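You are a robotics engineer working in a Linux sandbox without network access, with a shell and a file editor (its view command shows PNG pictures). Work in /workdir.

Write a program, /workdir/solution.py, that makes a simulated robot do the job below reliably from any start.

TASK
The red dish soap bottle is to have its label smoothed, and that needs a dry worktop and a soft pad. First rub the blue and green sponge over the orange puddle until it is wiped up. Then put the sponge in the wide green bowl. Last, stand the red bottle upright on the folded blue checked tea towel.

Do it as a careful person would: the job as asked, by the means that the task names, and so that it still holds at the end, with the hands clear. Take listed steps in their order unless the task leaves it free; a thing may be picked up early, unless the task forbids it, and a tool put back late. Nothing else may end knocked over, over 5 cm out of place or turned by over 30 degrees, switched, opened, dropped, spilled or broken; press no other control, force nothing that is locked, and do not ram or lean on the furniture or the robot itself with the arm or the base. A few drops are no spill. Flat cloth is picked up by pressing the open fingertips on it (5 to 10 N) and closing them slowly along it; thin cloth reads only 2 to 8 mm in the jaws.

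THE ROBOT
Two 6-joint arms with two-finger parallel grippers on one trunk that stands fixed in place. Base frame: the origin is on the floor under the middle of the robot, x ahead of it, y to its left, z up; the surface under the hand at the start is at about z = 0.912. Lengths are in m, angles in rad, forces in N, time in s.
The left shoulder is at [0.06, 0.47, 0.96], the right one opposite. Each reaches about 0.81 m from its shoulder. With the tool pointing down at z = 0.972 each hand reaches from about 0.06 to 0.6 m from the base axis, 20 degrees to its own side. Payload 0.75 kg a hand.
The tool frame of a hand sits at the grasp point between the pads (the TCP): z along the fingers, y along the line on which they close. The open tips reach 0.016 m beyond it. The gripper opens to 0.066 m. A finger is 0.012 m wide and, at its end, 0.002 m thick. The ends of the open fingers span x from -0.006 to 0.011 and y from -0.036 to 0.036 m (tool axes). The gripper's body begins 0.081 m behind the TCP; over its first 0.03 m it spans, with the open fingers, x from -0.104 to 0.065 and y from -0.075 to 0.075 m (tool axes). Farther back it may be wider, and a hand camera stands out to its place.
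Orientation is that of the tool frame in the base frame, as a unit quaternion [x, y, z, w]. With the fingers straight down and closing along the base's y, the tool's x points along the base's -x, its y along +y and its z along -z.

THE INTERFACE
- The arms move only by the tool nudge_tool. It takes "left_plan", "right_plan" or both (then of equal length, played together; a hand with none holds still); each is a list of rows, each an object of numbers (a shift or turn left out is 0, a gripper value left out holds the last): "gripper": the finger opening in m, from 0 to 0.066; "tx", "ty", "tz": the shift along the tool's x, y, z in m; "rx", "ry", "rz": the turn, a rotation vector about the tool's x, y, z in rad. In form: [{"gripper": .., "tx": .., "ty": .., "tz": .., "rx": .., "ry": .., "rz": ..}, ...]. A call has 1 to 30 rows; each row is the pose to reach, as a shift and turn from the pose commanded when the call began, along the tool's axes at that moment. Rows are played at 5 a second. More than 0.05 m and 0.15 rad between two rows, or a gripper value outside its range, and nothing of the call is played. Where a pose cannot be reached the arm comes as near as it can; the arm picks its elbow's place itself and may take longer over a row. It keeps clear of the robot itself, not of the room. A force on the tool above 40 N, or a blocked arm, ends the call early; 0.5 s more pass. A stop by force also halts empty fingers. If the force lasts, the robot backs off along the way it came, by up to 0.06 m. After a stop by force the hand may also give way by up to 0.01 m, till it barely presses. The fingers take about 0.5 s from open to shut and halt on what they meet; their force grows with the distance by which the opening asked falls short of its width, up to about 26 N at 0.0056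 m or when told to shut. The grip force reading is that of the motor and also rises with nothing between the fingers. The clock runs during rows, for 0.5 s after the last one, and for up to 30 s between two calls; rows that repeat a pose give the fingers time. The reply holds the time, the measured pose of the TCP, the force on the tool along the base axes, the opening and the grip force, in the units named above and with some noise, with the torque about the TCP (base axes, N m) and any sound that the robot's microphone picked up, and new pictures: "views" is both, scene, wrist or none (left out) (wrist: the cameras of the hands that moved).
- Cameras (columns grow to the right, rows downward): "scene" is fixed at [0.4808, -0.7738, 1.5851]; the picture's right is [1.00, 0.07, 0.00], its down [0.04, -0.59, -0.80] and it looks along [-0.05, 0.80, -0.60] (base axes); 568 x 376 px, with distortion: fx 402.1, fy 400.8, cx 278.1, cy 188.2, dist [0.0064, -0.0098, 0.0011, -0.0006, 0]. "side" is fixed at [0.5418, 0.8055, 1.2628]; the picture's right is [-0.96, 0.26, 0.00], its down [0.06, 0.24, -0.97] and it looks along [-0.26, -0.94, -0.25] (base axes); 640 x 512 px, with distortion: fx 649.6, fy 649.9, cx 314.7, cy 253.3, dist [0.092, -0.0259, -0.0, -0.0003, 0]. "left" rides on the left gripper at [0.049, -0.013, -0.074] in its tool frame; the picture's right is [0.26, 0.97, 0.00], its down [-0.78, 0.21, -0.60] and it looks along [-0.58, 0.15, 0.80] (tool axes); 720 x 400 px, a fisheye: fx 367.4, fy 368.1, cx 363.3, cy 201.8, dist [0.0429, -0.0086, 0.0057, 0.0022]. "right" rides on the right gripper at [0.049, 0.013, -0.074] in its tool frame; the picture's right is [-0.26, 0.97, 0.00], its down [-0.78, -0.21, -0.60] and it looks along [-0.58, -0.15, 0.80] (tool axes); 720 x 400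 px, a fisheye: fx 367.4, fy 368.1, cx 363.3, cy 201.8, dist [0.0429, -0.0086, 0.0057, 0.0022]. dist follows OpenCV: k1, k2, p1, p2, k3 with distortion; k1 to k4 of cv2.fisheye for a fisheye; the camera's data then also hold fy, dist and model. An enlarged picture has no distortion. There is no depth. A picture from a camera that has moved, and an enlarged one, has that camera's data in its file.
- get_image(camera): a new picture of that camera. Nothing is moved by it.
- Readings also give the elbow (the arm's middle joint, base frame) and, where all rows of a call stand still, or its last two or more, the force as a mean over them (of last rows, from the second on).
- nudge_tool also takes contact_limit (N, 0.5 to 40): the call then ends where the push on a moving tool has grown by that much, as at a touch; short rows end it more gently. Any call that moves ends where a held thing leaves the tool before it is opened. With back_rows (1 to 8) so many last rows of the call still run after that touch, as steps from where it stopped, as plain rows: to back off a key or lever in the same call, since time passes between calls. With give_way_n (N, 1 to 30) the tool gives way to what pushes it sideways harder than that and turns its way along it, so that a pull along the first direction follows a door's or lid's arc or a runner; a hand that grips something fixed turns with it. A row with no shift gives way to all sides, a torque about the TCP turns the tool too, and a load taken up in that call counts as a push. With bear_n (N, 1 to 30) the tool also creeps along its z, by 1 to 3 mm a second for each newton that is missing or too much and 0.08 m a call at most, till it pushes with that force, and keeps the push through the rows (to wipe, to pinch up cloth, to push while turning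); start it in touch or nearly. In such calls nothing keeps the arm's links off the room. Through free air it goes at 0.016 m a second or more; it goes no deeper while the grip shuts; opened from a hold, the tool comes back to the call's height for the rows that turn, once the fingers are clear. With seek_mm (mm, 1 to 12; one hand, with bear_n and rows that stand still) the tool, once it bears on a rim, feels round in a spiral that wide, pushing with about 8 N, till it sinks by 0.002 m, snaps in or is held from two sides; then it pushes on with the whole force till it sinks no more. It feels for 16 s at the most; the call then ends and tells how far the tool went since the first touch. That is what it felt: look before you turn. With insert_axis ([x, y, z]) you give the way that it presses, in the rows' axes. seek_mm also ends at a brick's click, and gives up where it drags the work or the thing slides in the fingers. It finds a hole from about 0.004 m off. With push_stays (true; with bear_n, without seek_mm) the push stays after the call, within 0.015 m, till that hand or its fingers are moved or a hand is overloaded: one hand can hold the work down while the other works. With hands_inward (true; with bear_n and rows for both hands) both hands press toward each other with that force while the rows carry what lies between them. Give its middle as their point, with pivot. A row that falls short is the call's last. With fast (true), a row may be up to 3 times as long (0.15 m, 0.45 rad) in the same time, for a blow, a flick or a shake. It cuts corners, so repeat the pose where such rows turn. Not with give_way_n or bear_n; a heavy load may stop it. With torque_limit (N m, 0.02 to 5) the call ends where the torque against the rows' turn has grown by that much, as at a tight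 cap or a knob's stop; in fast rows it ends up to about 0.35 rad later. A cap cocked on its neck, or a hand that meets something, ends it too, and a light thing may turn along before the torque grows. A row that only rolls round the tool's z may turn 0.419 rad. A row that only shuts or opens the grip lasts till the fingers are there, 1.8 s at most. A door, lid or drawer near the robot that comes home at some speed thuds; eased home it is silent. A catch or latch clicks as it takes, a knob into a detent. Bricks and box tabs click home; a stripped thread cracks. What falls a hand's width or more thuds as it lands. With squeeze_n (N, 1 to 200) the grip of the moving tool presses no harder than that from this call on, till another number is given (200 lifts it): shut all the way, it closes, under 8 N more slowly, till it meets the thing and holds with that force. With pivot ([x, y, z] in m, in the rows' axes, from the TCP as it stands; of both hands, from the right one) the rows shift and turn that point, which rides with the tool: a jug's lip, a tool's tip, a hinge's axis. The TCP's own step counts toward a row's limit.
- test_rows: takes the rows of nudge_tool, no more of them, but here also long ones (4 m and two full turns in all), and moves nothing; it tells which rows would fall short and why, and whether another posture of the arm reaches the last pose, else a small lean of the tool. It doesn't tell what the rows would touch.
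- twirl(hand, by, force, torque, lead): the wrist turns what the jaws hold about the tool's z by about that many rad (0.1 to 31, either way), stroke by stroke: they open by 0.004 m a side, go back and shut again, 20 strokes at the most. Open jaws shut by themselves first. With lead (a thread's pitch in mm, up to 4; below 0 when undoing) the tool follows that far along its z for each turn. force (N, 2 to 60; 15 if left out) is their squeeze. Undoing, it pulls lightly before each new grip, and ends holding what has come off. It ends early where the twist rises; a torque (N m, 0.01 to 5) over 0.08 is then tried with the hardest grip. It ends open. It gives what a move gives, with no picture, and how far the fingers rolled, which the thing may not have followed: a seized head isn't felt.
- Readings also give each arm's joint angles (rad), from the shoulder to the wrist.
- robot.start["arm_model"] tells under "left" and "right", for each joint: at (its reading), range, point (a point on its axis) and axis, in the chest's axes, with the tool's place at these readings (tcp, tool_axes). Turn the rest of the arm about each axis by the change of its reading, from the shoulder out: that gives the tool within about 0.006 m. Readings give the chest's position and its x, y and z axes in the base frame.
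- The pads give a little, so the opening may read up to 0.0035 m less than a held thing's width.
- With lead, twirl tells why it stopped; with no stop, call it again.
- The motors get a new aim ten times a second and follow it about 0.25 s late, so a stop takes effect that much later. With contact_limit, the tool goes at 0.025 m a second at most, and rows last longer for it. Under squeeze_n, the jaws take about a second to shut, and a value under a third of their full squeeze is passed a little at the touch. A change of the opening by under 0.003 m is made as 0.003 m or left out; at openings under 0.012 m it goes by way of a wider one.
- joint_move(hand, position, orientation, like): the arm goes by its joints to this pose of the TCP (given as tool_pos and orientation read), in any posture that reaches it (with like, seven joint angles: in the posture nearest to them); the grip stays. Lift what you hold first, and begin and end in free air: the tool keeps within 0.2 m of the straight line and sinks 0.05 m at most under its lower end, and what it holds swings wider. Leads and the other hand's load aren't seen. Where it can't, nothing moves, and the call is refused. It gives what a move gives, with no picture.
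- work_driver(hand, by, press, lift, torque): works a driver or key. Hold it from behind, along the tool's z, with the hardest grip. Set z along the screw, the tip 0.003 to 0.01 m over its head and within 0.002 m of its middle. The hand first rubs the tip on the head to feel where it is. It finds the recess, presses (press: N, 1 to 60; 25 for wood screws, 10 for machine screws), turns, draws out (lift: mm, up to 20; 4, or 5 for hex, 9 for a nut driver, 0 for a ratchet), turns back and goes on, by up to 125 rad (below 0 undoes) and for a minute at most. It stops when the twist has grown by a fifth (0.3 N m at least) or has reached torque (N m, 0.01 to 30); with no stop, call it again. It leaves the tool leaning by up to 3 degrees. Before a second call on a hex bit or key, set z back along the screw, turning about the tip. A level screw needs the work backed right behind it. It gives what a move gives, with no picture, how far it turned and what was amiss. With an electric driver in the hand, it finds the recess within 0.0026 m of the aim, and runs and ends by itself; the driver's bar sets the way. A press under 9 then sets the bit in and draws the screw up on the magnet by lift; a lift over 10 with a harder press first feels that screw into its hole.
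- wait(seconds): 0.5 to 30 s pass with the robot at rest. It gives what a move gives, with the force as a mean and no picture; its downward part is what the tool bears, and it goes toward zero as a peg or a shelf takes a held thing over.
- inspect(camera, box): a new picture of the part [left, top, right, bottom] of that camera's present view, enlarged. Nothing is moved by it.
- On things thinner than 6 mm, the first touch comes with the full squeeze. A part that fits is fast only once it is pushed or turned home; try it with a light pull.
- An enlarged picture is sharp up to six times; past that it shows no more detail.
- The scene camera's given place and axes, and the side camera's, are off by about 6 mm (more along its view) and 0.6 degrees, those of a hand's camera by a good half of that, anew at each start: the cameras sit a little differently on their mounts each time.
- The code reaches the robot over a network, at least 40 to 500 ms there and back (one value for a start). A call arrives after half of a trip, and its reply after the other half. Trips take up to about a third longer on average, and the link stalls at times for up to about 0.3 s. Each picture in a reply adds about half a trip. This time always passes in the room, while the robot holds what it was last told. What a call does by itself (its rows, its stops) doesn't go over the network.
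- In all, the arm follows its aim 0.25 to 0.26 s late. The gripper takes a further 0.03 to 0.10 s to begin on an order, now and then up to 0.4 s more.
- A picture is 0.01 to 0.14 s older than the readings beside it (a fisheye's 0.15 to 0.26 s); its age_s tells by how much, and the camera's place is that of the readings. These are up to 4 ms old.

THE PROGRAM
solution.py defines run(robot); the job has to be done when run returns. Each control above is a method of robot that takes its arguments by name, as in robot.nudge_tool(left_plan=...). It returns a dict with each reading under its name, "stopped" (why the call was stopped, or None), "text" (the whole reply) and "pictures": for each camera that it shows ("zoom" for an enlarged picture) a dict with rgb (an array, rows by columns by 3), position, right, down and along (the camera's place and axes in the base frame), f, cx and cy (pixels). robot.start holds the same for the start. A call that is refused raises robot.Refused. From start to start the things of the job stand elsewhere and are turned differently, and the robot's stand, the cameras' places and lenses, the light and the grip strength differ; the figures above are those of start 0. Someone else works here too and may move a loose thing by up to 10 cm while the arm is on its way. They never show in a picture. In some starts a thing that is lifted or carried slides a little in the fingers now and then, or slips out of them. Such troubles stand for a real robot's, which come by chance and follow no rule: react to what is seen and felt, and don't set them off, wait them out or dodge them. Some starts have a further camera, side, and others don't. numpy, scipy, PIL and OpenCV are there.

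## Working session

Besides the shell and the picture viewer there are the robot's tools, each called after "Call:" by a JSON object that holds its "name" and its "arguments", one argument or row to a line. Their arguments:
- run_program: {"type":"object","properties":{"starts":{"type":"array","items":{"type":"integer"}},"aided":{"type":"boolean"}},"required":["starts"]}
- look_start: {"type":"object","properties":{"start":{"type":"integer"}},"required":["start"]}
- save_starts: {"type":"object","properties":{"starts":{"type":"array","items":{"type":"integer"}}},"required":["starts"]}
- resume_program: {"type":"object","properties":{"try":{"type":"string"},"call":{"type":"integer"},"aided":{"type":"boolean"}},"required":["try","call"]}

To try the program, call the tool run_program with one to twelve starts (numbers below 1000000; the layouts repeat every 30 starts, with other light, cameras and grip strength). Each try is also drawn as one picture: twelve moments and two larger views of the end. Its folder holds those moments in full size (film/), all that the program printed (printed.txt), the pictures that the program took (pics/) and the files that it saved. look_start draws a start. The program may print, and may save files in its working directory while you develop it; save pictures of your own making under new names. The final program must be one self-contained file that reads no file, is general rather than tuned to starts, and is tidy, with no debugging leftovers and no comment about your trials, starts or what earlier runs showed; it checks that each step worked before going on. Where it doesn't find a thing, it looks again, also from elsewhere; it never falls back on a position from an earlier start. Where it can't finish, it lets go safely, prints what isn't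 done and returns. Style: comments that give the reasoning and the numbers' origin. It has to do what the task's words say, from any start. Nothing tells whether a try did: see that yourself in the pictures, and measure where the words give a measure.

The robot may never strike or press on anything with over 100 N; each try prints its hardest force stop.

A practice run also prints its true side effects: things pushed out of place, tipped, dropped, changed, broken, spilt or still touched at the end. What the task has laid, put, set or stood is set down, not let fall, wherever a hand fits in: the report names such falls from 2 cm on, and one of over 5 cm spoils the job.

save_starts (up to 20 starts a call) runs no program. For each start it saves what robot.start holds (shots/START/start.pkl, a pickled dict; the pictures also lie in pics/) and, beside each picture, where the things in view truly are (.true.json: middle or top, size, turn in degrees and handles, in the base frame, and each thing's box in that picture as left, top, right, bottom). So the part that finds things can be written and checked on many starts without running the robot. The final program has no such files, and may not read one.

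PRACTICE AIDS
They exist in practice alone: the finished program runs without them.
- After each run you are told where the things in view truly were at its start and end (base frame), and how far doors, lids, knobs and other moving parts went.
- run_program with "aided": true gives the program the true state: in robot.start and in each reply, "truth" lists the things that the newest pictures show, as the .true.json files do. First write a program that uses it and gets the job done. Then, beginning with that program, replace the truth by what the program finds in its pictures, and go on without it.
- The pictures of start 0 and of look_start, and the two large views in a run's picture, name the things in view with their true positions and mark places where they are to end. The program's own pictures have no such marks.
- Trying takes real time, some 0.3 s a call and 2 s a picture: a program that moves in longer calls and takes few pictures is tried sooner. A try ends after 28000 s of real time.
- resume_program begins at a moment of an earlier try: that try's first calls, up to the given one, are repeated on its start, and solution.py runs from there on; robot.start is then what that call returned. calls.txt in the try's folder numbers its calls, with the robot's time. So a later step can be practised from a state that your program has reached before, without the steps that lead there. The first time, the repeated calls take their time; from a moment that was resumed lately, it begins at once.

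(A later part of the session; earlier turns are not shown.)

View /workdir/dev/b1.png

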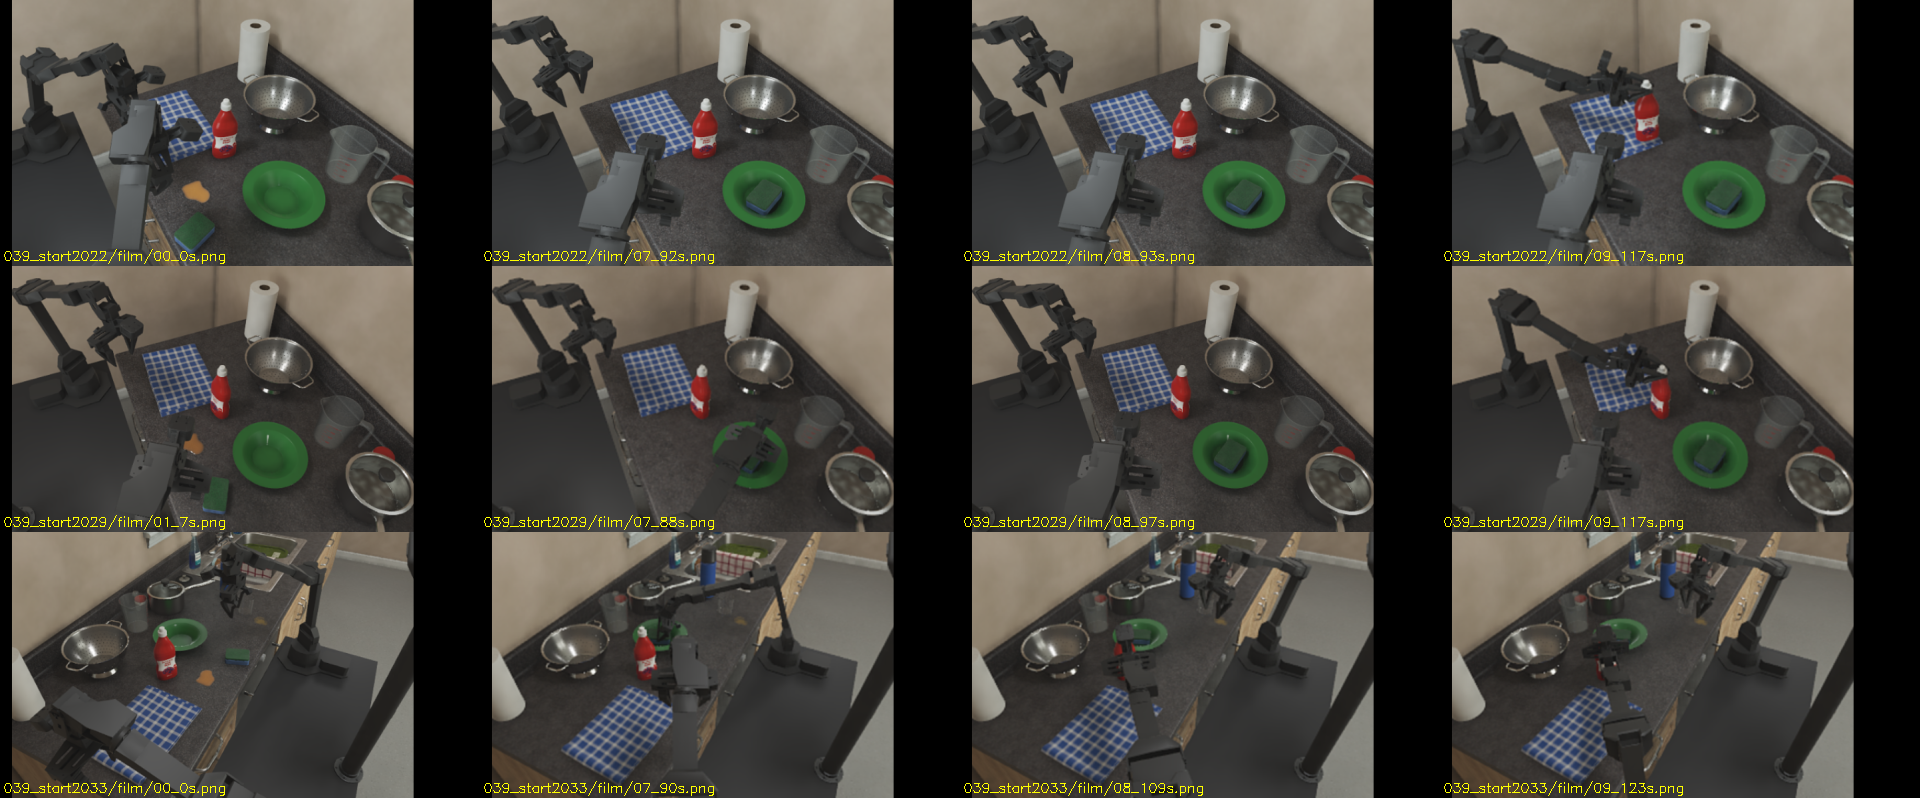

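Call:
{"name": "run_program", "arguments": {
  "starts": [30024,30025,30026,30027,30028,30029,512346,734103,90127,271840,618018,999994]
}}

```text
start 30024: the program ran to its end; ended at 146 s after 89 calls; force stops 0; side effects: none; picture: runs/040_start30024/film.png
truly, at the start (base frame, m): block sponge middle [0.385, -0.275, 0.928]; pasta bowl middle [0.6, -0.2, 0.934], turned -90.0 degrees; dish soap squeeze bottle middle [0.556, 0.031, 1.024], turned 92.0 degrees; tea towel middle [0.468, 0.25, 0.915], its own corners [[0.343, 0.092, 0.913], [0.348, 0.093, 0.915], [0.347, 0.1, 0.916], [0.347, 0.105, 0.918]], 26% lying open; dishwasher program dial middle [0.285, -0.395, 0.795], turned to 0.0 degrees (shut 0.0, open 240.0)
truly, at the end (base frame, m): block sponge middle [0.599, -0.197, 0.937]; pasta bowl middle [0.6, -0.2, 0.934], turned -90.0 degrees; dish soap squeeze bottle middle [0.467, 0.241, 1.027], turned 104.0 degrees; tea towel middle [0.468, 0.25, 0.915], its own corners [[0.343, 0.092, 0.913], [0.348, 0.093, 0.915], [0.347, 0.1, 0.916], [0.347, 0.105, 0.918]], 26% lying open; dishwasher program dial middle [0.285, -0.395, 0.795], turned to 0.0 degrees (shut 0.0, open 240.0); tumbler middle [0.44, -0.54, 0.958], turned -90.0 degrees
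truly, parts that move: dishwasher program dial turns from 0 (shut) to 240 (open) degrees: 0 at the start, 0 to 0 on the way, 0 at the end; top left unit drawer slides from 0 (shut) to 600 (open) mm: 0 at the start, 0 to 0 on the way, 0 at the end; dishwasher start button slides from 0 (shut) to 2 (open) mm: -0 at the start, -0 to -0 on the way, -0 at the end; second left unit drawer slides from 0 (shut) to 600 (open) mm: 0 at the start, 0 to 0 on the way, 0 at the end; dial turns from 0 (shut) to 355 (open) degrees: 0 at the start, 0 to 0 on the way, 0 at the end
Done: the puddle is wiped up, the sponge is in the bowl, and the bottle stands on the towel.

start 30025: the program ran to its end; ended at 211 s after 116 calls; force stops 0; side effects: block sponge was let fall 2 cm into its place; picture: runs/040_start30025/film.png
truly, at the start (base frame, m): block sponge middle [0.305, -0.231, 0.928]; pasta bowl middle [0.6, -0.2, 0.934], turned -90.0 degrees; dish soap squeeze bottle middle [0.58, -0.024, 1.024], turned 134.0 degrees; tea towel middle [0.468, 0.25, 0.915], its own corners [[0.343, 0.092, 0.913], [0.348, 0.093, 0.915], [0.347, 0.1, 0.916], [0.347, 0.105, 0.918]], 26% lying open; dishwasher program dial middle [0.285, -0.395, 0.795], turned to 0.0 degrees (shut 0.0, open 240.0); tumbler middle [0.44, -0.54, 0.958], turned -90.0 degrees
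truly, at the end (base frame, m): block sponge middle [0.598, -0.201, 0.937]; pasta bowl middle [0.6, -0.2, 0.934], turned -90.0 degrees; dish soap squeeze bottle middle [0.471, 0.245, 1.027], turned 164.0 degrees; tea towel middle [0.468, 0.25, 0.915], its own corners [[0.343, 0.092, 0.913], [0.348, 0.093, 0.915], [0.347, 0.1, 0.916], [0.347, 0.105, 0.918]], 26% lying open; dishwasher program dial middle [0.285, -0.395, 0.795], turned to 0.0 degrees (shut 0.0, open 240.0); tumbler middle [0.44, -0.54, 0.958], turned -90.0 degrees
truly, parts that move: dishwasher program dial turns from 0 (shut) to 240 (open) degrees: 0 at the start, 0 to 0 on the way, 0 at the end; top left unit drawer slides from 0 (shut) to 600 (open) mm: 0 at the start, 0 to 0 on the way, 0 at the end; dishwasher power button slides from 0 (shut) to 2 (open) mm: -0 at the start, -0 to -0 on the way, -0 at the end; second left unit drawer slides from 0 (shut) to 600 (open) mm: 0 at the start, 0 to 0 on the way, 0 at the end; dial turns from 0 (shut) to 355 (open) degrees: 0 at the start, 0 to 0 on the way, 0 at the end
Done: the puddle is wiped up, the sponge is in the bowl, and the bottle stands on the towel.

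start 30026: the program ran to its end; ended at 139 s after 92 calls; force stops 0; side effects: none; picture: runs/040_start30026/film.png
truly, at the start (base frame, m): block sponge middle [0.346, -0.314, 0.928]; pasta bowl middle [0.55, -0.2, 0.934], turned -90.0 degrees; dish soap squeeze bottle middle [0.472, 0.013, 1.024], turned 107.0 degrees; tea towel middle [0.418, 0.25, 0.915], its own corners [[0.293, 0.092, 0.913], [0.298, 0.093, 0.915], [0.297, 0.1, 0.916], [0.297, 0.105, 0.918]], 26% lying open; dishwasher program dial middle [0.235, -0.395, 0.795], turned to 0.0 degrees (shut 0.0, open 240.0); tumbler middle [0.39, -0.54, 0.958], turned -90.0 degrees; top left unit drawer middle [0.506, 0.17, 0.776], slid to 0.0 (shut 0.0, open 0.6)
truly, at the end (base frame, m): block sponge middle [0.55, -0.202, 0.937]; pasta bowl middle [0.55, -0.2, 0.934], turned -90.0 degrees; dish soap squeeze bottle middle [0.421, 0.249, 1.029], turned 127.0 degrees; tea towel middle [0.418, 0.25, 0.915], its own corners [[0.293, 0.092, 0.913], [0.298, 0.093, 0.915], [0.297, 0.1, 0.916], [0.297, 0.105, 0.918]], 26% lying open; dishwasher program dial middle [0.235, -0.395, 0.795], turned to 0.0 degrees (shut 0.0, open 240.0); tumbler middle [0.39, -0.54, 0.958], turned -90.0 degrees
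truly, parts that move: dishwasher program dial turns from 0 (shut) to 240 (open) degrees: 0 at the start, 0 to 0 on the way, 0 at the end; top left unit drawer slides from 0 (shut) to 600 (open) mm: 0 at the start, 0 to 0 on the way, 0 at the end; dishwasher start button slides from 0 (shut) to 2 (open) mm: -0 at the start, -0 to -0 on the way, -0 at the end; second left unit drawer slides from 0 (shut) to 600 (open) mm: 0 at the start, 0 to 0 on the way, 0 at the end; dial turns from 0 (shut) to 355 (open) degrees: 0 at the start, 0 to 0 on the way, 0 at the end
Done: the puddle is wiped up, the sponge is in the bowl, and the bottle stands on the towel.

start 30027: the program ran to its end; ended at 139 s after 93 calls; force stops 0; side effects: none; picture: runs/040_start30027/film.png
truly, at the start (base frame, m): block sponge middle [0.355, -0.308, 0.928]; pasta bowl middle [0.6, -0.2, 0.934], turned -90.0 degrees; dish soap squeeze bottle middle [0.519, 0.007, 1.024], turned -171.0 degrees; tea towel middle [0.468, 0.25, 0.915], its own corners [[0.343, 0.092, 0.913], [0.348, 0.093, 0.915], [0.347, 0.1, 0.916], [0.347, 0.105, 0.918]], 26% lying open; dishwasher program dial middle [0.285, -0.395, 0.795], turned to 0.0 degrees (shut 0.0, open 240.0)
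truly, at the end (base frame, m): block sponge middle [0.598, -0.194, 0.938]; pasta bowl middle [0.6, -0.2, 0.934], turned -90.0 degrees; dish soap squeeze bottle middle [0.474, 0.256, 1.028], turned -153.0 degrees; tea towel middle [0.468, 0.25, 0.915], its own corners [[0.343, 0.092, 0.913], [0.348, 0.093, 0.915], [0.347, 0.1, 0.916], [0.347, 0.105, 0.918]], 26% lying open; dishwasher program dial middle [0.285, -0.395, 0.795], turned to 0.0 degrees (shut 0.0, open 240.0); tumbler middle [0.44, -0.54, 0.958], turned -90.0 degrees
truly, parts that move: dishwasher program dial turns from 0 (shut) to 240 (open) degrees: 0 at the start, 0 to 0 on the way, 0 at the end; top left unit drawer slides from 0 (shut) to 600 (open) mm: 0 at the start, 0 to 0 on the way, 0 at the end; second left unit drawer slides from 0 (shut) to 600 (open) mm: 0 at the start, 0 to 0 on the way, 0 at the end; dial turns from 0 (shut) to 355 (open) degrees: 0 at the start, 0 to 0 on the way, 0 at the end
Done: the puddle is wiped up, the sponge is in the bowl, and the bottle stands on the towel.

start 30028: the program ran to its end; ended at 181 s after 91 calls; force stops 0; side effects: none; picture: runs/040_start30028/film.png
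truly, at the start (base frame, m): block sponge middle [0.375, -0.267, 0.928]; pasta bowl middle [0.55, -0.2, 0.934], turned -90.0 degrees; dish soap squeeze bottle middle [0.493, -0.02, 1.024], turned -155.0 degrees; tea towel middle [0.418, 0.25, 0.915], its own corners [[0.293, 0.092, 0.913], [0.298, 0.093, 0.915], [0.297, 0.1, 0.916], [0.297, 0.105, 0.918]], 26% lying open; tumbler middle [0.39, -0.54, 0.958], turned -90.0 degrees; top left unit drawer middle [0.506, 0.17, 0.776], slid to 0.0 (shut 0.0, open 0.6)
truly, at the end (base frame, m): block sponge middle [0.557, -0.206, 0.939]; pasta bowl middle [0.55, -0.2, 0.934], turned -90.0 degrees; dish soap squeeze bottle middle [0.419, 0.247, 1.027], turned -138.0 degrees; tea towel middle [0.418, 0.25, 0.915], its own corners [[0.293, 0.092, 0.913], [0.298, 0.093, 0.915], [0.297, 0.1, 0.916], [0.297, 0.105, 0.918]], 26% lying open; dishwasher program dial middle [0.235, -0.395, 0.795], turned to 0.0 degrees (shut 0.0, open 240.0); tumbler middle [0.39, -0.54, 0.958], turned -90.0 degrees
truly, parts that move: top left unit drawer slides from 0 (shut) to 600 (open) mm: 0 at the start, 0 to 0 on the way, 0 at the end; second left unit drawer slides from 0 (shut) to 600 (open) mm: 0 at the start, 0 to 0 on the way, 0 at the end; dial turns from 0 (shut) to 355 (open) degrees: 0 at the start, 0 to 0 on the way, 0 at the end; dishwasher program dial turns from 0 (shut) to 240 (open) degrees: 0 at the start, 0 to 0 on the way, 0 at the end
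Done: the puddle is wiped up, the sponge is in the bowl, and the bottle stands on the towel.

start 30029: the program ran to its end; ended at 169 s after 114 calls; force stops 0; side effects: none; picture: runs/040_start30029/film.png
truly, at the start (base frame, m): block sponge middle [0.413, -0.264, 0.928]; pasta bowl middle [0.6, -0.25, 0.934], turned -90.0 degrees; dish soap squeeze bottle middle [0.585, -0.072, 1.024], turned -21.0 degrees; tea towel middle [0.468, 0.2, 0.915], its own corners [[0.343, 0.042, 0.913], [0.348, 0.043, 0.915], [0.347, 0.05, 0.916], [0.347, 0.055, 0.918]], 26% lying open; dishwasher program dial middle [0.285, -0.445, 0.795], turned to 0.0 degrees (shut 0.0, open 240.0)
truly, at the end (base frame, m): block sponge middle [0.6, -0.243, 0.938]; pasta bowl middle [0.6, -0.25, 0.934], turned -90.0 degrees; dish soap squeeze bottle middle [0.48, 0.191, 1.027], turned 2.0 degrees; tea towel middle [0.468, 0.2, 0.915], its own corners [[0.343, 0.042, 0.913], [0.348, 0.043, 0.915], [0.347, 0.05, 0.916], [0.347, 0.055, 0.918]], 26% lying open; dishwasher program dial middle [0.285, -0.445, 0.795], turned to 0.0 degrees (shut 0.0, open 240.0); tumbler middle [0.44, -0.59, 0.958], turned -90.0 degrees
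truly, parts that move: dishwasher program dial turns from 0 (shut) to 240 (open) degrees: 0 at the start, 0 to 0 on the way, 0 at the end; top left unit drawer slides from 0 (shut) to 600 (open) mm: 0 at the start, 0 to 0 on the way, 0 at the end; second left unit drawer slides from 0 (shut) to 600 (open) mm: 0 at the start, 0 to 0 on the way, 0 at the end; dial turns from 0 (shut) to 355 (open) degrees: 0 at the start, 0 to 0 on the way, 0 at the end
Done: the puddle is wiped up, the sponge is in the bowl, and the bottle stands on the towel.

start 512346: the program ran to its end; ended at 433 s after 279 calls; force stops 0; side effects: spare soap tipped; picture: runs/040_start512346/film.png
truly, at the start (base frame, m): block sponge middle [0.488, -0.197, 0.928]; pasta bowl middle [0.65, -0.2, 0.934], turned -90.0 degrees; dish soap squeeze bottle middle [0.638, 0.029, 1.024], turned 169.0 degrees; tea towel middle [0.518, 0.25, 0.915], its own corners [[0.393, 0.092, 0.913], [0.398, 0.093, 0.915], [0.397, 0.1, 0.916], [0.397, 0.105, 0.918]], 26% lying open; dishwasher program dial middle [0.335, -0.395, 0.795], turned to 0.0 degrees (shut 0.0, open 240.0)
truly, at the end (base frame, m): block sponge middle [0.679, -0.198, 0.946]; pasta bowl middle [0.657, -0.202, 0.934], turned -94.0 degrees; dish soap squeeze bottle middle [0.573, 0.248, 0.939], turned 173.0 degrees; tea towel middle [0.519, 0.249, 0.915], its own corners [[0.393, 0.091, 0.913], [0.399, 0.092, 0.915], [0.398, 0.099, 0.916], [0.398, 0.104, 0.918]], 26% lying open; dishwasher program dial middle [0.335, -0.395, 0.795], turned to 0.0 degrees (shut 0.0, open 240.0); tumbler middle [0.49, -0.54, 0.958], turned -90.0 degrees
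truly, parts that move: dishwasher program dial turns from 0 (shut) to 240 (open) degrees: 0 at the start, 0 to 0 on the way, 0 at the end; top left unit drawer slides from 0 (shut) to 600 (open) mm: 0 at the start, 0 to 0 on the way, 0 at the end; second left unit drawer slides from 0 (shut) to 600 (open) mm: 0 at the start, 0 to 0 on the way, 0 at the end; dial turns from 0 (shut) to 355 (open) degrees: 0 at the start, 0 to 0 on the way, 0 at the end
Setback: the bottle has slid in the fingers.
Setback: the bottle has slid in the fingers.
Setback: the bottle slipped out of the fingers.
Setback: the bottle isn't where it was.
Setback: the bottle isn't where it was.
Setback: the bottle isn't where it was.
Setback: the bottle isn't where it was.
Setback: the bottle isn't where it was.
Setback: the bottle isn't where it was.
Setback: the bottle isn't where it was.
Setback: the bottle isn't where it was.
Setback: the bottle isn't where it was.
Not done (12 attempts failed): standing the bottle on the towel.

start 734103: the program ran to its end; ended at 182 s after 122 calls; force stops 0; side effects: none; picture: runs/040_start734103/film.png
truly, at the start (base frame, m): block sponge middle [0.467, -0.315, 0.928]; pasta bowl middle [0.65, -0.25, 0.934], turned -90.0 degrees; dish soap squeeze bottle middle [0.63, -0.084, 1.024], turned -2.0 degrees; tea towel middle [0.518, 0.2, 0.915], its own corners [[0.393, 0.042, 0.913], [0.398, 0.043, 0.915], [0.397, 0.05, 0.916], [0.397, 0.055, 0.918]], 26% lying open; dishwasher program dial middle [0.335, -0.445, 0.795], turned to 0.0 degrees (shut 0.0, open 240.0)
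truly, at the end (base frame, m): block sponge middle [0.651, -0.252, 0.936]; pasta bowl middle [0.65, -0.25, 0.934], turned -90.0 degrees; dish soap squeeze bottle middle [0.527, 0.206, 1.027], turned 27.0 degrees; tea towel middle [0.518, 0.2, 0.915], its own corners [[0.393, 0.042, 0.913], [0.398, 0.043, 0.915], [0.397, 0.05, 0.916], [0.397, 0.055, 0.918]], 26% lying open; dishwasher program dial middle [0.335, -0.445, 0.795], turned to 0.0 degrees (shut 0.0, open 240.0); tumbler middle [0.49, -0.59, 0.958], turned -90.0 degrees
truly, parts that move: dishwasher program dial turns from 0 (shut) to 240 (open) degrees: 0 at the start, 0 to 0 on the way, 0 at the end; top left unit drawer slides from 0 (shut) to 600 (open) mm: 0 at the start, 0 to 0 on the way, 0 at the end; second left unit drawer slides from 0 (shut) to 600 (open) mm: 0 at the start, 0 to 0 on the way, 0 at the end; dial turns from 0 (shut) to 355 (open) degrees: 0 at the start, 0 to 0 on the way, 0 at the end
Done: the puddle is wiped up, the sponge is in the bowl, and the bottle stands on the towel.

start 90127: the program ran to its end; ended at 186 s after 117 calls; force stops 0; side effects: none; picture: runs/040_start90127/film.png
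truly, at the start (base frame, m): block sponge middle [0.364, -0.32, 0.928]; pasta bowl middle [0.65, -0.25, 0.934], turned -90.0 degrees; dish soap squeeze bottle middle [0.588, -0.03, 1.024], turned 148.0 degrees; tea towel middle [0.518, 0.2, 0.915], its own corners [[0.393, 0.042, 0.913], [0.398, 0.043, 0.915], [0.397, 0.05, 0.916], [0.397, 0.055, 0.918]], 26% lying open
truly, at the end (base frame, m): block sponge middle [0.651, -0.249, 0.936]; pasta bowl middle [0.65, -0.25, 0.934], turned -90.0 degrees; dish soap squeeze bottle middle [0.527, 0.185, 1.027], turned 171.0 degrees; tea towel middle [0.518, 0.2, 0.915], its own corners [[0.393, 0.042, 0.913], [0.398, 0.043, 0.915], [0.397, 0.05, 0.916], [0.397, 0.055, 0.918]], 26% lying open; dishwasher program dial middle [0.335, -0.445, 0.795], turned to 0.0 degrees (shut 0.0, open 240.0); tumbler middle [0.49, -0.59, 0.958], turned -90.0 degrees
truly, parts that move: dishwasher program dial turns from 0 (shut) to 240 (open) degrees: 0 at the start, 0 to 0 on the way, 0 at the end; top left unit drawer slides from 0 (shut) to 600 (open) mm: 0 at the start, 0 to 0 on the way, 0 at the end; dishwasher power button slides from 0 (shut) to 2 (open) mm: -0 at the start, -0 to -0 on the way, -0 at the end; dishwasher start button slides from 0 (shut) to 2 (open) mm: -0 at the start, -0 to -0 on the way, -0 at the end; second left unit drawer slides from 0 (shut) to 600 (open) mm: 0 at the start, 0 to 0 on the way, 0 at the end; dial turns from 0 (shut) to 355 (open) degrees: 0 at the start, 0 to 0 on the way, 0 at the end
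Done: the puddle is wiped up, the sponge is in the bowl, and the bottle stands on the towel.

start 271840: the program ran to its end; ended at 461 s after 336 calls; force stops 0; side effects: spare soap tipped; spare soap was dropped, not set down; dish soap squeeze bottle was let fall 7 cm into its place; picture: runs/040_start271840/film.png
truly, at the start (base frame, m): block sponge middle [0.377, -0.235, 0.928]; pasta bowl middle [0.65, -0.2, 0.934], turned -90.0 degrees; dish soap squeeze bottle middle [0.601, 0.043, 1.024], turned -174.0 degrees; tea towel middle [0.518, 0.25, 0.915], its own corners [[0.393, 0.092, 0.913], [0.398, 0.093, 0.915], [0.397, 0.1, 0.916], [0.397, 0.105, 0.918]], 26% lying open; dishwasher program dial middle [0.335, -0.395, 0.795], turned to 0.0 degrees (shut 0.0, open 240.0)
truly, at the end (base frame, m): block sponge middle [0.659, -0.213, 0.937]; pasta bowl middle [0.655, -0.215, 0.934], turned -91.0 degrees; dish soap squeeze bottle middle [0.587, -0.036, 0.956], turned -165.0 degrees; tea towel middle [0.518, 0.25, 0.915], its own corners [[0.393, 0.092, 0.913], [0.398, 0.093, 0.915], [0.397, 0.1, 0.916], [0.399, 0.103, 0.918]], 26% lying open; dishwasher program dial middle [0.335, -0.395, 0.795], turned to 0.0 degrees (shut 0.0, open 240.0); tumbler middle [0.49, -0.54, 0.958], turned -90.0 degrees
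truly, parts that move: dishwasher program dial turns from 0 (shut) to 240 (open) degrees: 0 at the start, 0 to 0 on the way, 0 at the end; top left unit drawer slides from 0 (shut) to 600 (open) mm: 0 at the start, 0 to 0 on the way, 0 at the end; second left unit drawer slides from 0 (shut) to 600 (open) mm: 0 at the start, 0 to 0 on the way, 0 at the end; dial turns from 0 (shut) to 355 (open) degrees: 0 at the start, 0 to 0 on the way, 0 at the end; dishwasher power button slides from 0 (shut) to 2 (open) mm: -0 at the start, -0 to -0 on the way, -0 at the end
Setback: the bottle slipped out of the fingers.
Setback: the bottle slipped out of the fingers.
Setback: the bottle slipped out of the fingers.
Setback: the bottle slipped out of the fingers.
Setback: the bottle is nowhere to be seen.
Setback: the bottle is nowhere to be seen.
Setback: the bottle is nowhere to be seen.
Setback: the bottle is nowhere to be seen.
Setback: the bottle is nowhere to be seen.
Setback: the bottle is nowhere to be seen.
Setback: the bottle is nowhere to be seen.
Setback: the bottle is nowhere to be seen.
Not done (12 attempts failed): standing the bottle on the towel.

start 618018: the program ran to its end; ended at 173 s after 116 calls; force stops 0; side effects: none; picture: runs/040_start618018/film.png
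truly, at the start (base frame, m): block sponge middle [0.423, -0.119, 0.928]; pasta bowl middle [0.65, -0.15, 0.934], turned -90.0 degrees; dish soap squeeze bottle middle [0.589, 0.045, 1.024], turned 41.0 degrees; tea towel middle [0.518, 0.3, 0.915], its own corners [[0.393, 0.142, 0.913], [0.398, 0.143, 0.915], [0.397, 0.15, 0.916], [0.397, 0.155, 0.918]], 26% lying open; dishwasher program dial middle [0.335, -0.345, 0.795], turned to 0.0 degrees (shut 0.0, open 240.0)
truly, at the end (base frame, m): block sponge middle [0.652, -0.144, 0.938]; pasta bowl middle [0.65, -0.15, 0.934], turned -90.0 degrees; dish soap squeeze bottle middle [0.53, 0.304, 1.027], turned 57.0 degrees; tea towel middle [0.518, 0.3, 0.915], its own corners [[0.393, 0.142, 0.913], [0.398, 0.143, 0.915], [0.397, 0.15, 0.916], [0.397, 0.155, 0.918]], 26% lying open; dishwasher program dial middle [0.335, -0.345, 0.795], turned to 0.0 degrees (shut 0.0, open 240.0); tumbler middle [0.49, -0.49, 0.958], turned -90.0 degrees
truly, parts that move: dishwasher program dial turns from 0 (shut) to 240 (open) degrees: 0 at the start, 0 to 0 on the way, 0 at the end; top left unit drawer slides from 0 (shut) to 600 (open) mm: 0 at the start, 0 to 0 on the way, 0 at the end; second left unit drawer slides from 0 (shut) to 600 (open) mm: 0 at the start, 0 to 0 on the way, 0 at the end; dial turns from 0 (shut) to 355 (open) degrees: 0 at the start, 0 to 0 on the way, 0 at the end
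Done: the puddle is wiped up, the sponge is in the bowl, and the bottle stands on the towel.

start 999994: the program ran to its end; ended at 186 s after 117 calls; force stops 0; side effects: none; picture: runs/040_start999994/film.png
truly, at the start (base frame, m): block sponge middle [0.339, -0.168, 0.928]; pasta bowl middle [0.6, -0.2, 0.934], turned -90.0 degrees; dish soap squeeze bottle middle [0.563, -0.024, 1.024], turned 101.0 degrees; tea towel middle [0.468, 0.25, 0.915], its own corners [[0.343, 0.092, 0.913], [0.348, 0.093, 0.915], [0.347, 0.1, 0.916], [0.347, 0.105, 0.918]], 26% lying open
truly, at the end (base frame, m): block sponge middle [0.599, -0.203, 0.937]; pasta bowl middle [0.6, -0.2, 0.934], turned -90.0 degrees; dish soap squeeze bottle middle [0.47, 0.254, 1.027], turned 123.0 degrees; tea towel middle [0.468, 0.25, 0.915], its own corners [[0.343, 0.092, 0.913], [0.348, 0.093, 0.915], [0.347, 0.1, 0.916], [0.347, 0.105, 0.918]], 26% lying open; dishwasher program dial middle [0.285, -0.395, 0.795], turned to 0.0 degrees (shut 0.0, open 240.0); tumbler middle [0.44, -0.54, 0.958], turned -90.0 degrees
truly, parts that move: dishwasher program dial turns from 0 (shut) to 240 (open) degrees: 0 at the start, 0 to 0 on the way, 0 at the end; top left unit drawer slides from 0 (shut) to 600 (open) mm: 0 at the start, 0 to 0 on the way, 0 at the end; second left unit drawer slides from 0 (shut) to 600 (open) mm: 0 at the start, 0 to 0 on the way, 0 at the end; dial turns from 0 (shut) to 355 (open) degrees: 0 at the start, 0 to 0 on the way, 0 at the end
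Done: the puddle is wiped up, the sponge is in the bowl, and the bottle stands on the towel.
```

View /workdir/runs/040_start512346/film.png

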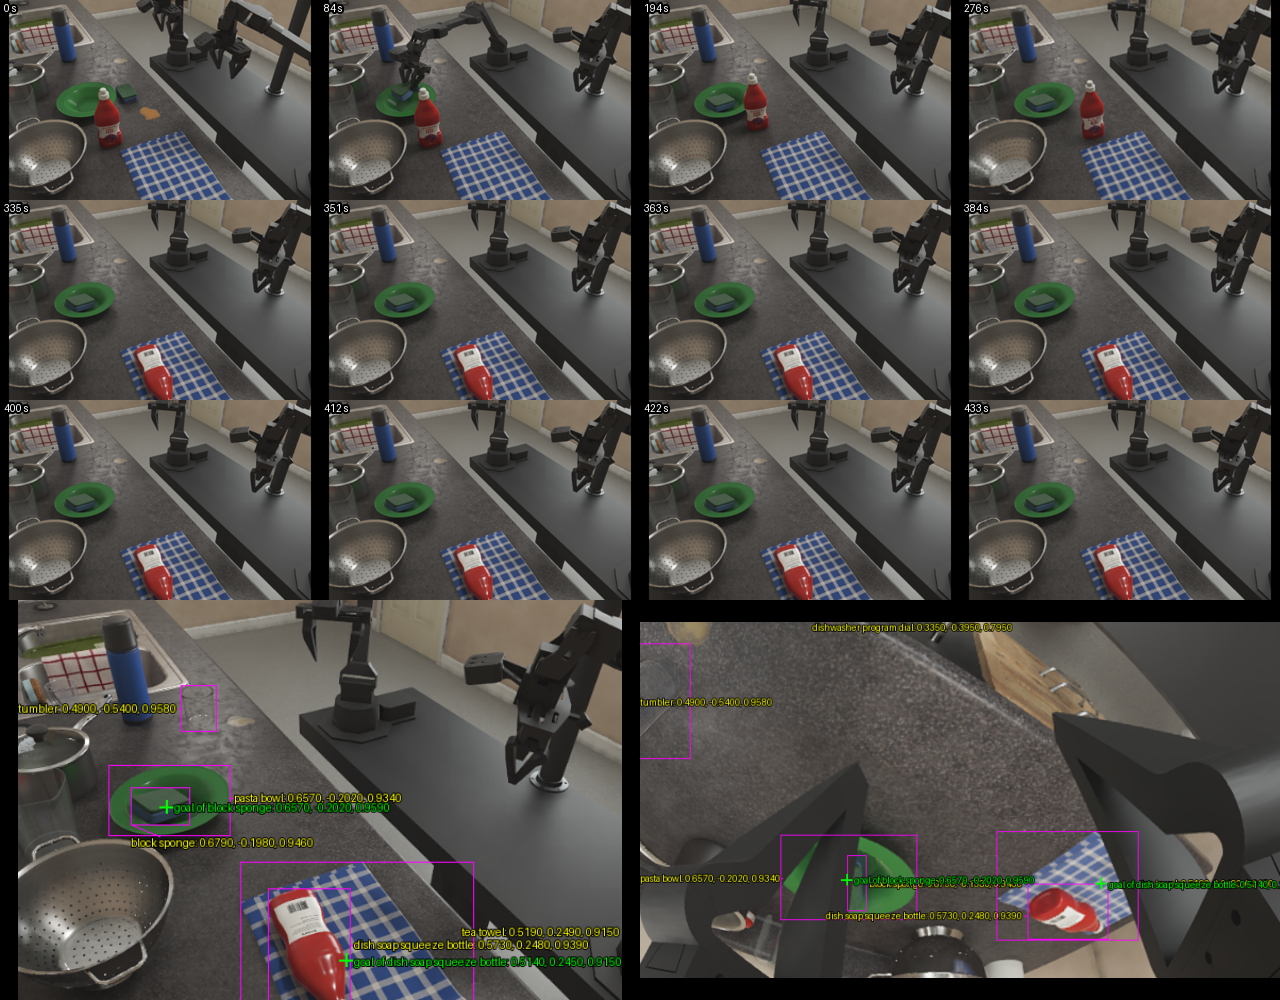

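View /workdir/runs/040_start271840/film.png

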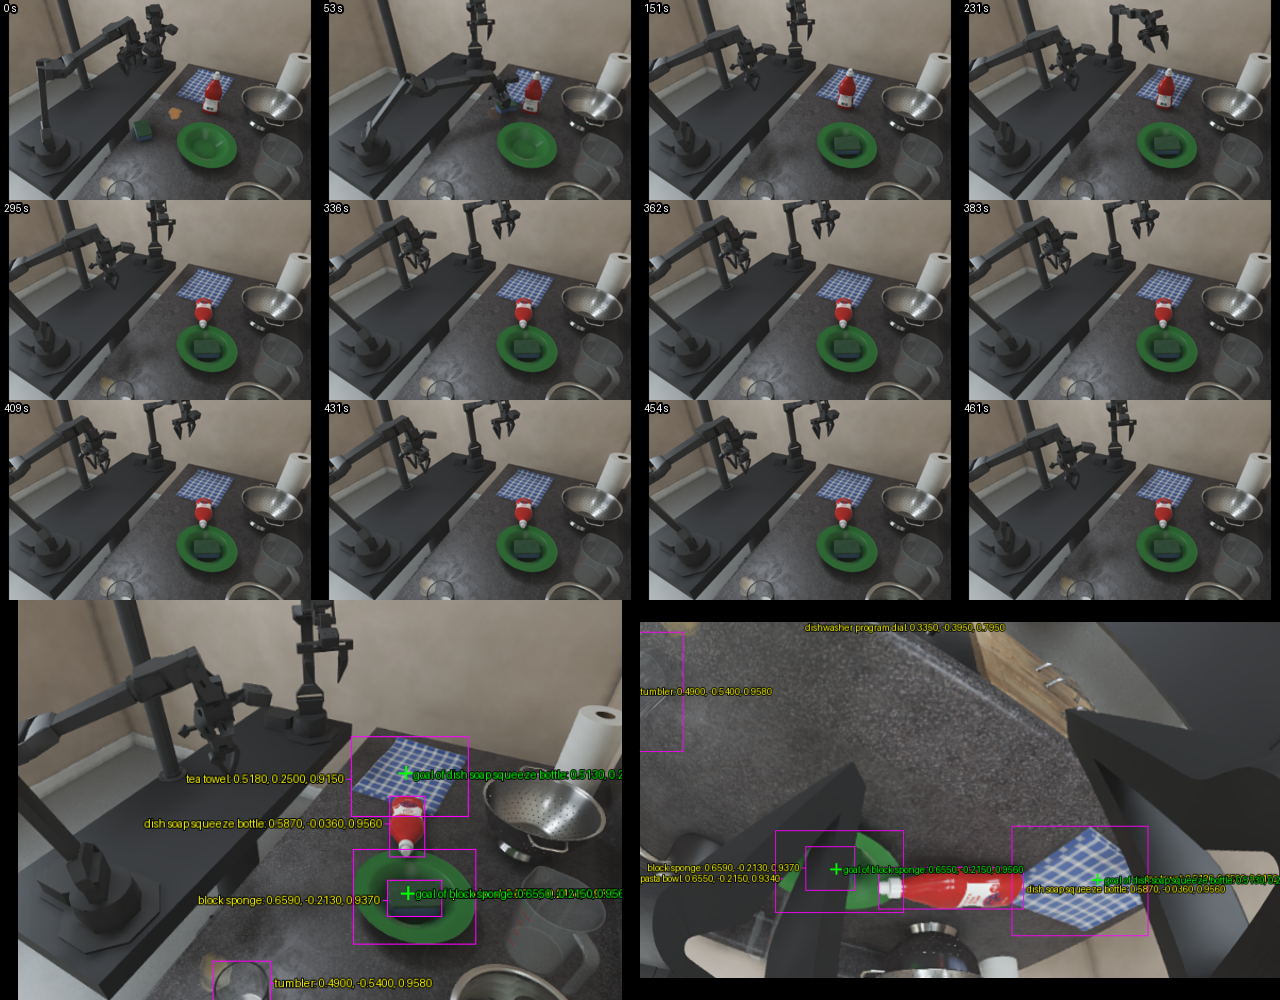

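```bash
cd /workdir; wc -l dev/src/*.py; cat dev/src/d_task.py | sed -n 1,330p
```

```text
  105 dev/src/a_geometry.py
  434 dev/src/b_vision.py
  220 dev/src/c_arm.py
  774 dev/src/d_task.py
   25 dev/src/z_debug.py
 1558 total


# ---------------------------------------------------------------------------------------------
# Room to move
# ---------------------------------------------------------------------------------------------
OPEN_HAND = hand_points(OPEN)


def cylinder_gap(points, place, radius, height):
    side = np.linalg.norm(points[..., :2] - place[:2], axis=-1) - radius
    above = points[..., 2] - TABLE - height
    return np.where((side > 0) & (above > 0), np.hypot(side, above), np.maximum(side, above)).min(axis=-1)


def bowl_gap(points, bowl):
    return cylinder_gap(points, bowl.place, BOWL_R, BOWL_H)


def bottle_gap(points, bottle):
    """The bottle counts as round and as wide as its broad side, however it is turned."""
    radius = np.interp(points[..., 2] - TABLE, BOTTLE[:, 0], BOTTLE[:, 1])
    return cylinder_gap(points, bottle.place, np.maximum(radius, CAP_R), BOTTLE_H)


def towel_depth(towel, points):
    """How far points lie inside the towel's outline."""
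    local = (points - towel.place) @ towel.axes
    return rectangle_depth(TOWEL_L, TOWEL_W)(local[..., 0], local[..., 1])


def placed(points, poses):
    """Points given in tool axes, at each of the poses."""
    return np.array([position + points @ axes.T for position, axes in poses])


# ---------------------------------------------------------------------------------------------
# The job
# ---------------------------------------------------------------------------------------------
class Setback(Exception):
    """A step went wrong in a way that looking afresh and beginning it again may mend."""


class Grasp(NamedTuple):
    """From which end the hand comes, which finger leads, its tilt, and how far off centre it grips."""
    flip: float
    side: int
    tilt: float
    along: float


class Job:
    # Leaning the fingers forward lengthens the reach and takes the hand's mount away from the
    # bottle. Much more would bring the camera, which is under them, down on the bowl's rim.
    SPONGE_TILT = np.radians(28)
    # The fingertips' height as they hold the sponge; their lower corners are 3 mm lower still.
    TIP_HEIGHT = 0.013
    # In line with its arm, as it works, the hand lies this much under its reading. Turned across
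    # to pick the sponge up it errs by 5 mm more or less, so heights aren't taken over from there.
    SAG = 0.003
    # The open fingers are only 3 mm wider than the sponge, and the hand is good to 2 mm a side.
    # So one finger leads, comes down with room to spare and shoves the sponge sideways a little;
    # that leaves the whole play to the other finger. Stages, as `sponge_pose` takes them:
    HOVER = [(0.006, 0.12, 0.26), (0.006, 0.07, 0.26), (0.006, 0.041, 0.26)]
    ENTRY = [(0.006, 0.022, 0.26), (-0.004, 0.022, 0.26), (-0.011, 0.021, 0.0), (-0.012, TIP_HEIGHT, 0.0)]
    # The sponge is soft: 2 cm of squeeze give about 5 N, ample for its weight and the rubbing.
    # Empty fingers read 1 N at most.
    SPONGE_GRIP, SPONGE_FELT = 0.038, 2.0
    # The cap is held with level fingers, which keeps the elbow well bent: near full stretch the
    # joints' friction reads as 40 N. Tilted up a little, the wrist never has to be straight.
    CAP_HOLD, CAP_TILT = (CAP_LOW + CAP_HIGH) / 2, np.radians(92)
    # How near to the shoulder a level hand can come, and between which distances it can work.
    LEVEL_NEAREST, CAP_NEAREST, CAP_REACH = 0.29, 0.35, 0.76
    # With the bottle 0.68 m out the shoulder's motor still raises the arm; at 0.70 m it stalls.
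    STRONG = 0.675
    # Up to this tilt the wrist is bent downward wherever the hand is.
    STEEP = np.radians(55)
    # Loads travel low, so that a slip is no great fall. The bottle has to pass the towel's fold.
    SPONGE_LIFT, BOTTLE_LIFT = 0.018, TOWEL_FOLD + 0.012

    def __init__(self, robot):
        self.robot = robot
        self.arms = {side: Arm(robot, side) for side in ("left", "right")}
        self.left, self.right = self.arms["left"], self.arms["right"]
        self.fixed = [name for name in ("scene", "side") if name in robot.start["pictures"]]
        # By how much each camera's given place has to be shifted to agree with the right hand.
        self.shift = {}
        self.bowl = self.bottle = self.puddle = self.towel = None
        # Which arm holds something, what it is, and its points in tool axes.
        self.holder = self.held = self.load = None
        # The hand's tilts and heights at which sponge and bottle were taken off the worktop.
        self.sponge_tilt = self.sponge_height = self.cap_axes = self.cap_height = self.cap_error = None
        self.strong = self.STRONG

    # ----- Looking -----------------------------------------------------------------------------
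    def view(self, camera, past_bottle=True):
        """A new picture, with the arms, what they hold and the bottle marked as in its way."""
        picture = self.robot.get_image(camera=camera)["pictures"][camera]
        own = self.arms.get(camera)
        position, axes = own.camera_pose() if own else View.given_pose(picture)
        view = View(picture, (position + self.shift.get(camera, 0.0), axes))
        for arm in self.arms.values():
            view.screens += arm.bodies()[:2] if arm is own else arm.bodies()
        if self.held == "sponge" or (self.held and past_bottle):
            view.screens.append(self.holder.put(self.load))
        if self.bottle and past_bottle and self.held != "bottle":
            view.screens.append(self.bottle.put(BOTTLE_BODY))
        return view

    def free_arms(self):
        return [arm for arm in self.arms.values() if arm is not self.holder]

    def locate(self, name, finder, sure):
        """Find a thing with the fixed cameras, else with the free hands, else from other places.

        The first sighting whose fit reaches `sure` is taken, or else the best one. A camera that
        has been matched to the hand is good to 2 cm, so beside it the others count less.
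        """
        best, most = None, 0.0
        for swing in (None, 0.0, -0.45, 0.45):
            if swing is not None:
                for arm in self.free_arms():
                    self.stand_back(arm, swing)
            for camera in self.fixed + [arm.side for arm in self.free_arms()]:
                thing = finder(self.view(camera, past_bottle=name != "bottle"))
                tell(f'{name} by {camera}', thing)  #D
                if thing is None:
                    continue
                if camera in self.shift:
                    thing.error = 0.02
                worth = thing.fit * (0.6 if self.shift and camera not in self.shift else 1.0)
                if worth >= sure:
                    return thing
                if worth > most:
                    best, most = thing, worth
            if best and (swing is not None or most > 0.7 * sure):
                return best
        raise Setback(f"the {name} is nowhere to be seen")

    # In full view the bowl fits to 0.9 or more, the bottle and the towel to about 0.7. An arm in
    # front of these two lowers the fit by a third but hardly shifts the place.
    def locate_bowl(self):
        self.bowl = self.locate("bowl", find_bowl, 0.7)

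    def locate_bottle(self):
        self.bottle = self.locate("bottle", find_bottle, 0.5)

    def locate_towel(self):
        self.towel = self.locate("towel", find_towel, 0.42)

    # ----- Moving ------------------------------------------------------------------------------
    def gaps(self, arm, poses, ignore=()):
        """How near the hand and its load come to the bowl and the bottle, at each pose."""
        points = placed(np.vstack([OPEN_HAND, self.load]) if arm is self.holder else OPEN_HAND, poses)
        gaps = np.ones(len(poses))
        if self.bowl and "bowl" not in ignore:
            gaps = np.minimum(gaps, bowl_gap(points, self.bowl))
        if self.bottle and "bottle" not in ignore and not (self.held == "bottle" and arm is self.holder):
            gaps = np.minimum(gaps, bottle_gap(points, self.bottle))
        return gaps

    def drive(self, arm, poses, **options):
        """Run through poses; a stop by force and a lost load are setbacks."""
        for _ in range(12):
            why, poses = arm.follow(poses, **options)
            if arm is self.holder and not self.still_held():
                name, self.holder, self.held = self.held, None, None
                raise Setback(f"the {name} slipped out of the fingers")
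            if why is None:
                return
            if "left the tool" not in why:
                raise Setback(f"the {arm.side} arm was stopped ({why})")
            # The load only shifted in the fingers: go on.
            poses = arm.through(poses[:1], 0.015) + poses[1:]
            options.pop("hold", None)
        raise Setback(f"the {arm.side} arm keeps stopping")

    def move(self, arm, position, axes=None, step=0.025, within=None):
        """Go straight to a pose and come to rest; correct a miss of more than `within` m."""
        axes = arm.axes if axes is None else axes
        for _ in range(3):
            self.drive(arm, arm.through([(position, axes)], step), hold=2)
            if within is None or np.linalg.norm(arm.position - position) < within:
                return

    def travel(self, arm, position, axes, step=0.03, within=None):
        """Go to a pose by the lowest way that keeps 3 cm from bowl and bottle."""
        start, goal = (arm.position, arm.axes), (position, axes)
        halfway = arm.axes @ from_vector(to_vector(arm.axes.T @ axes) / 2)
        middle = (arm.position + position) / 2
        routes = [[goal]]
        routes += [[(middle - back * level(arm.heading_to(middle)), halfway), goal] for back in (0.05, 0.1, 0.15)]
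        for height in np.maximum(max(arm.position[2], position[2]) - TABLE, [0.0, 0.1, 0.2, 0.28]):
            routes.append([(at_height(arm.position, height), arm.axes), (at_height(position, height), axes), goal])
        wanted = min(0.03, self.gaps(arm, [start, goal]).min() - 0.003)
        best, most = None, -np.inf
        for route in routes:
            poses = arm.through(route, step)
            gap = self.gaps(arm, poses).min() - (not all(arm.reaches(*pose, spare=-0.007) for pose in poses))
            if gap > most:
                best, most = poses, gap
            if gap >= wanted:
                break
        print(f'  travel {arm.side} route {len(route)} gap {most:.3f} wanted {wanted:.3f}') if most < 0.03 or len(route) > 1 else 0  #D
        self.drive(arm, best, hold=2)
        if within and np.linalg.norm(arm.position - position) > within:
            self.move(arm, position, axes, within=within)

    def stand_back(self, arm, swing=0.0):
        """Out of the way and above the bottle, facing the puddle or else the shared worktop."""
        heading = arm.heading_to(self.puddle.place if self.puddle else np.array([0.4, 0.0, TABLE])) + swing
        position, axes = at_height(arm.shoulder + 0.3 * level(heading), 0.25), tool_axes(heading, 0.15)
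        if np.linalg.norm(arm.position - position) > 0.015:
            self.travel(arm, position, axes)

    def still_held(self):
        """Empty fingers close up and go slack."""
        if self.held == "bottle":
            return self.holder.opening > NOZZLE_R
        return self.holder.squeeze > self.SPONGE_FELT

    def release(self, arm):
        """Open, and draw the fingers back."""
        self.holder = self.held = None
        arm.band = arm.FREE
        arm.grip(OPEN)
        if arm.is_level():
            # The hand sags by up to 4 cm in a swing, which would wedge it on the bottle's shoulder.
            radius, heading = arm.polar(arm.position)
            back = np.clip(radius - self.LEVEL_NEAREST, 0.0, 0.10)
            self.move(arm, arm.position - back * level(heading) + 0.01 * UP, step=0.012)
            arm.swing(arm.position + 0.03 * UP, tool_axes(heading, self.STEEP))
        else:
            self.move(arm, arm.position + 0.07 * unit(-arm.axes[:, 2] + 0.2 * UP), step=0.012)

    def recover(self):
        """After a setback: put down what is held, and get both hands out of the way."""
        if self.held == "sponge":
            if apart(self.right.position, self.bowl.place) < BOWL_R + SPONGE_L / 2:
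                clear = at_height(self.puddle.place, self.sponge_height + self.SPONGE_LIFT)
                self.travel(self.right, clear, self.right.axes)
            self.put_down_sponge(0.0)
        if self.held == "bottle" and self.on_cap(self.holder):
            with suppress(Setback):
                self.leave_fold(self.holder)
        if self.held == "bottle":
            self.put_down_bottle(self.holder)
        for arm in self.arms.values():
            if arm.opening < OPEN - 0.004 or arm.is_level():
                self.release(arm)
        self.bottle = find_bottle(self.view(self.fixed[0], past_bottle=False)) or self.bottle
        for arm in self.arms.values():
            self.stand_back(arm)

    def attempt(self, step, tries=12):
        """Do a step, afresh after each setback. A load may slip several times running."""
        for k in range(tries):
            try:
                if k:
                    self.recover()
                return step()
            except (Setback, self.robot.Refused) as error:
                print(f"Setback: {error}.")
        raise Setback(f"{tries} attempts failed")

    # ----- The survey --------------------------------------------------------------------------
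    def survey(self):
        """Find the puddle, and make it the landmark by which the cameras agree with the hand.

        From afar a camera is wrong by up to 4 cm; the hand's, from close by, by under 1 cm.
        """
        for arm in self.arms.values():
            self.stand_back(arm)
        self.shift = {}
        self.locate_bottle()
        self.locate_bowl()
        rough = self.locate("puddle", find_puddle, 0.9)
        views = {camera: self.view(camera, past_bottle=False) for camera in self.fixed}
        self.puddle, heading = rough, self.right.heading_to(rough.place)
        # From these places the puddle shows between the picture's upper edge and the fingertips.
        for back, height in ((0.085, 0.11), (0.085, 0.11), (0.14, 0.17)):
            position = at_height(self.puddle.place, height) - back * level(heading)
            self.travel(self.right, position, tool_axes(heading, self.SPONGE_TILT))
            view = self.view("right")
            close = find_puddle(view)
            tell('puddle close', close); show('puddle', view, [close.points] if close else [])  #D
            if close and close.fit > 0.9 and apart(close.place, rough.place) < 0.08:
                self.puddle = close
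                break
            # A part of it still tells where to aim.
            offset = puddle_offset(view, self.puddle)
            if offset is not None:
                self.puddle = Puddle(self.puddle.points - offset)
        for camera, view in views.items():
            # The bottle may hide a part of the puddle: as this camera places it, errors and all.
            bottle = find_bottle(view)
            view.screens += [bottle.put(BOTTLE_BODY)] if bottle else []
            offset = puddle_offset(view, self.puddle)
            if offset is not None:
                self.shift[camera] = offset
        self.fixed.sort(key=lambda camera: camera not in self.shift)
        self.stand_back(self.right)

    # ----- The sponge --------------------------------------------------------------------------
    def sponge_pose(self, sponge, grasp, gap, height, roll):
        """The hand's pose with its leading fingertip `gap` m beside the sponge, `height` m up.

        `roll` dips that finger under the other. Higher up the hand keeps back, as its camera looks ahead.
        """
        frame = sponge.axes @ turn("z", grasp.flip)
        axes = frame @ turn("x", -grasp.side * roll) @ tool_axes(0.0, grasp.tilt)
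        back = np.tan(grasp.tilt) * (height - self.TIP_HEIGHT) + 0.3 * max(0.0, height - 0.045)
        tip = sponge.place + frame @ [grasp.along + 0.005 - back, grasp.side * (SPONGE_W / 2 + gap), height]
        return tip - axes @ [0.0026, grasp.side * OPEN / 2, 0.016], axes

    def choose_grasp(self, sponge):
        """Across the sponge's middle if there is room; beside the bowl, off centre."""
        best, least = None, np.inf
        tilts = self.SPONGE_TILT + np.radians([0, -12, 8])
        for grasp in map(Grasp._make, itertools.product((0.0, np.pi), (-1, 1), tilts, (0.0, -0.012, 0.012))):
            poses = [self.sponge_pose(sponge, grasp, *stage) for stage in self.HOVER + self.ENTRY]
            if not all(self.right.reaches(*pose) for pose in poses):
                continue
            off_line = abs(bearing(level(sponge.yaw + grasp.flip - self.right.heading_to(sponge.place))))
            crowded = max(0.0, 0.008 - self.gaps(self.right, poses, ["bottle"]).min())
            crowded += 2 * max(0.0, 0.02 - self.gaps(self.right, poses, ["bowl"]).min())
            # In units of 1 mm too little room: a right angle at the wrist counts as 1.2 mm, and
            # 12 mm off centre as 2 mm. The shove had better go away from the worktop's front edge.
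            cost = 1000 * crowded + 0.5 * off_line ** 2 + 160 * abs(grasp.along)
            cost += 10 * abs(grasp.tilt - self.SPONGE_TILT) - 0.3 * grasp.side * np.sin(sponge.yaw + grasp.flip)
            # Of two equals, the hand keeps to the one that it is turned to.
```

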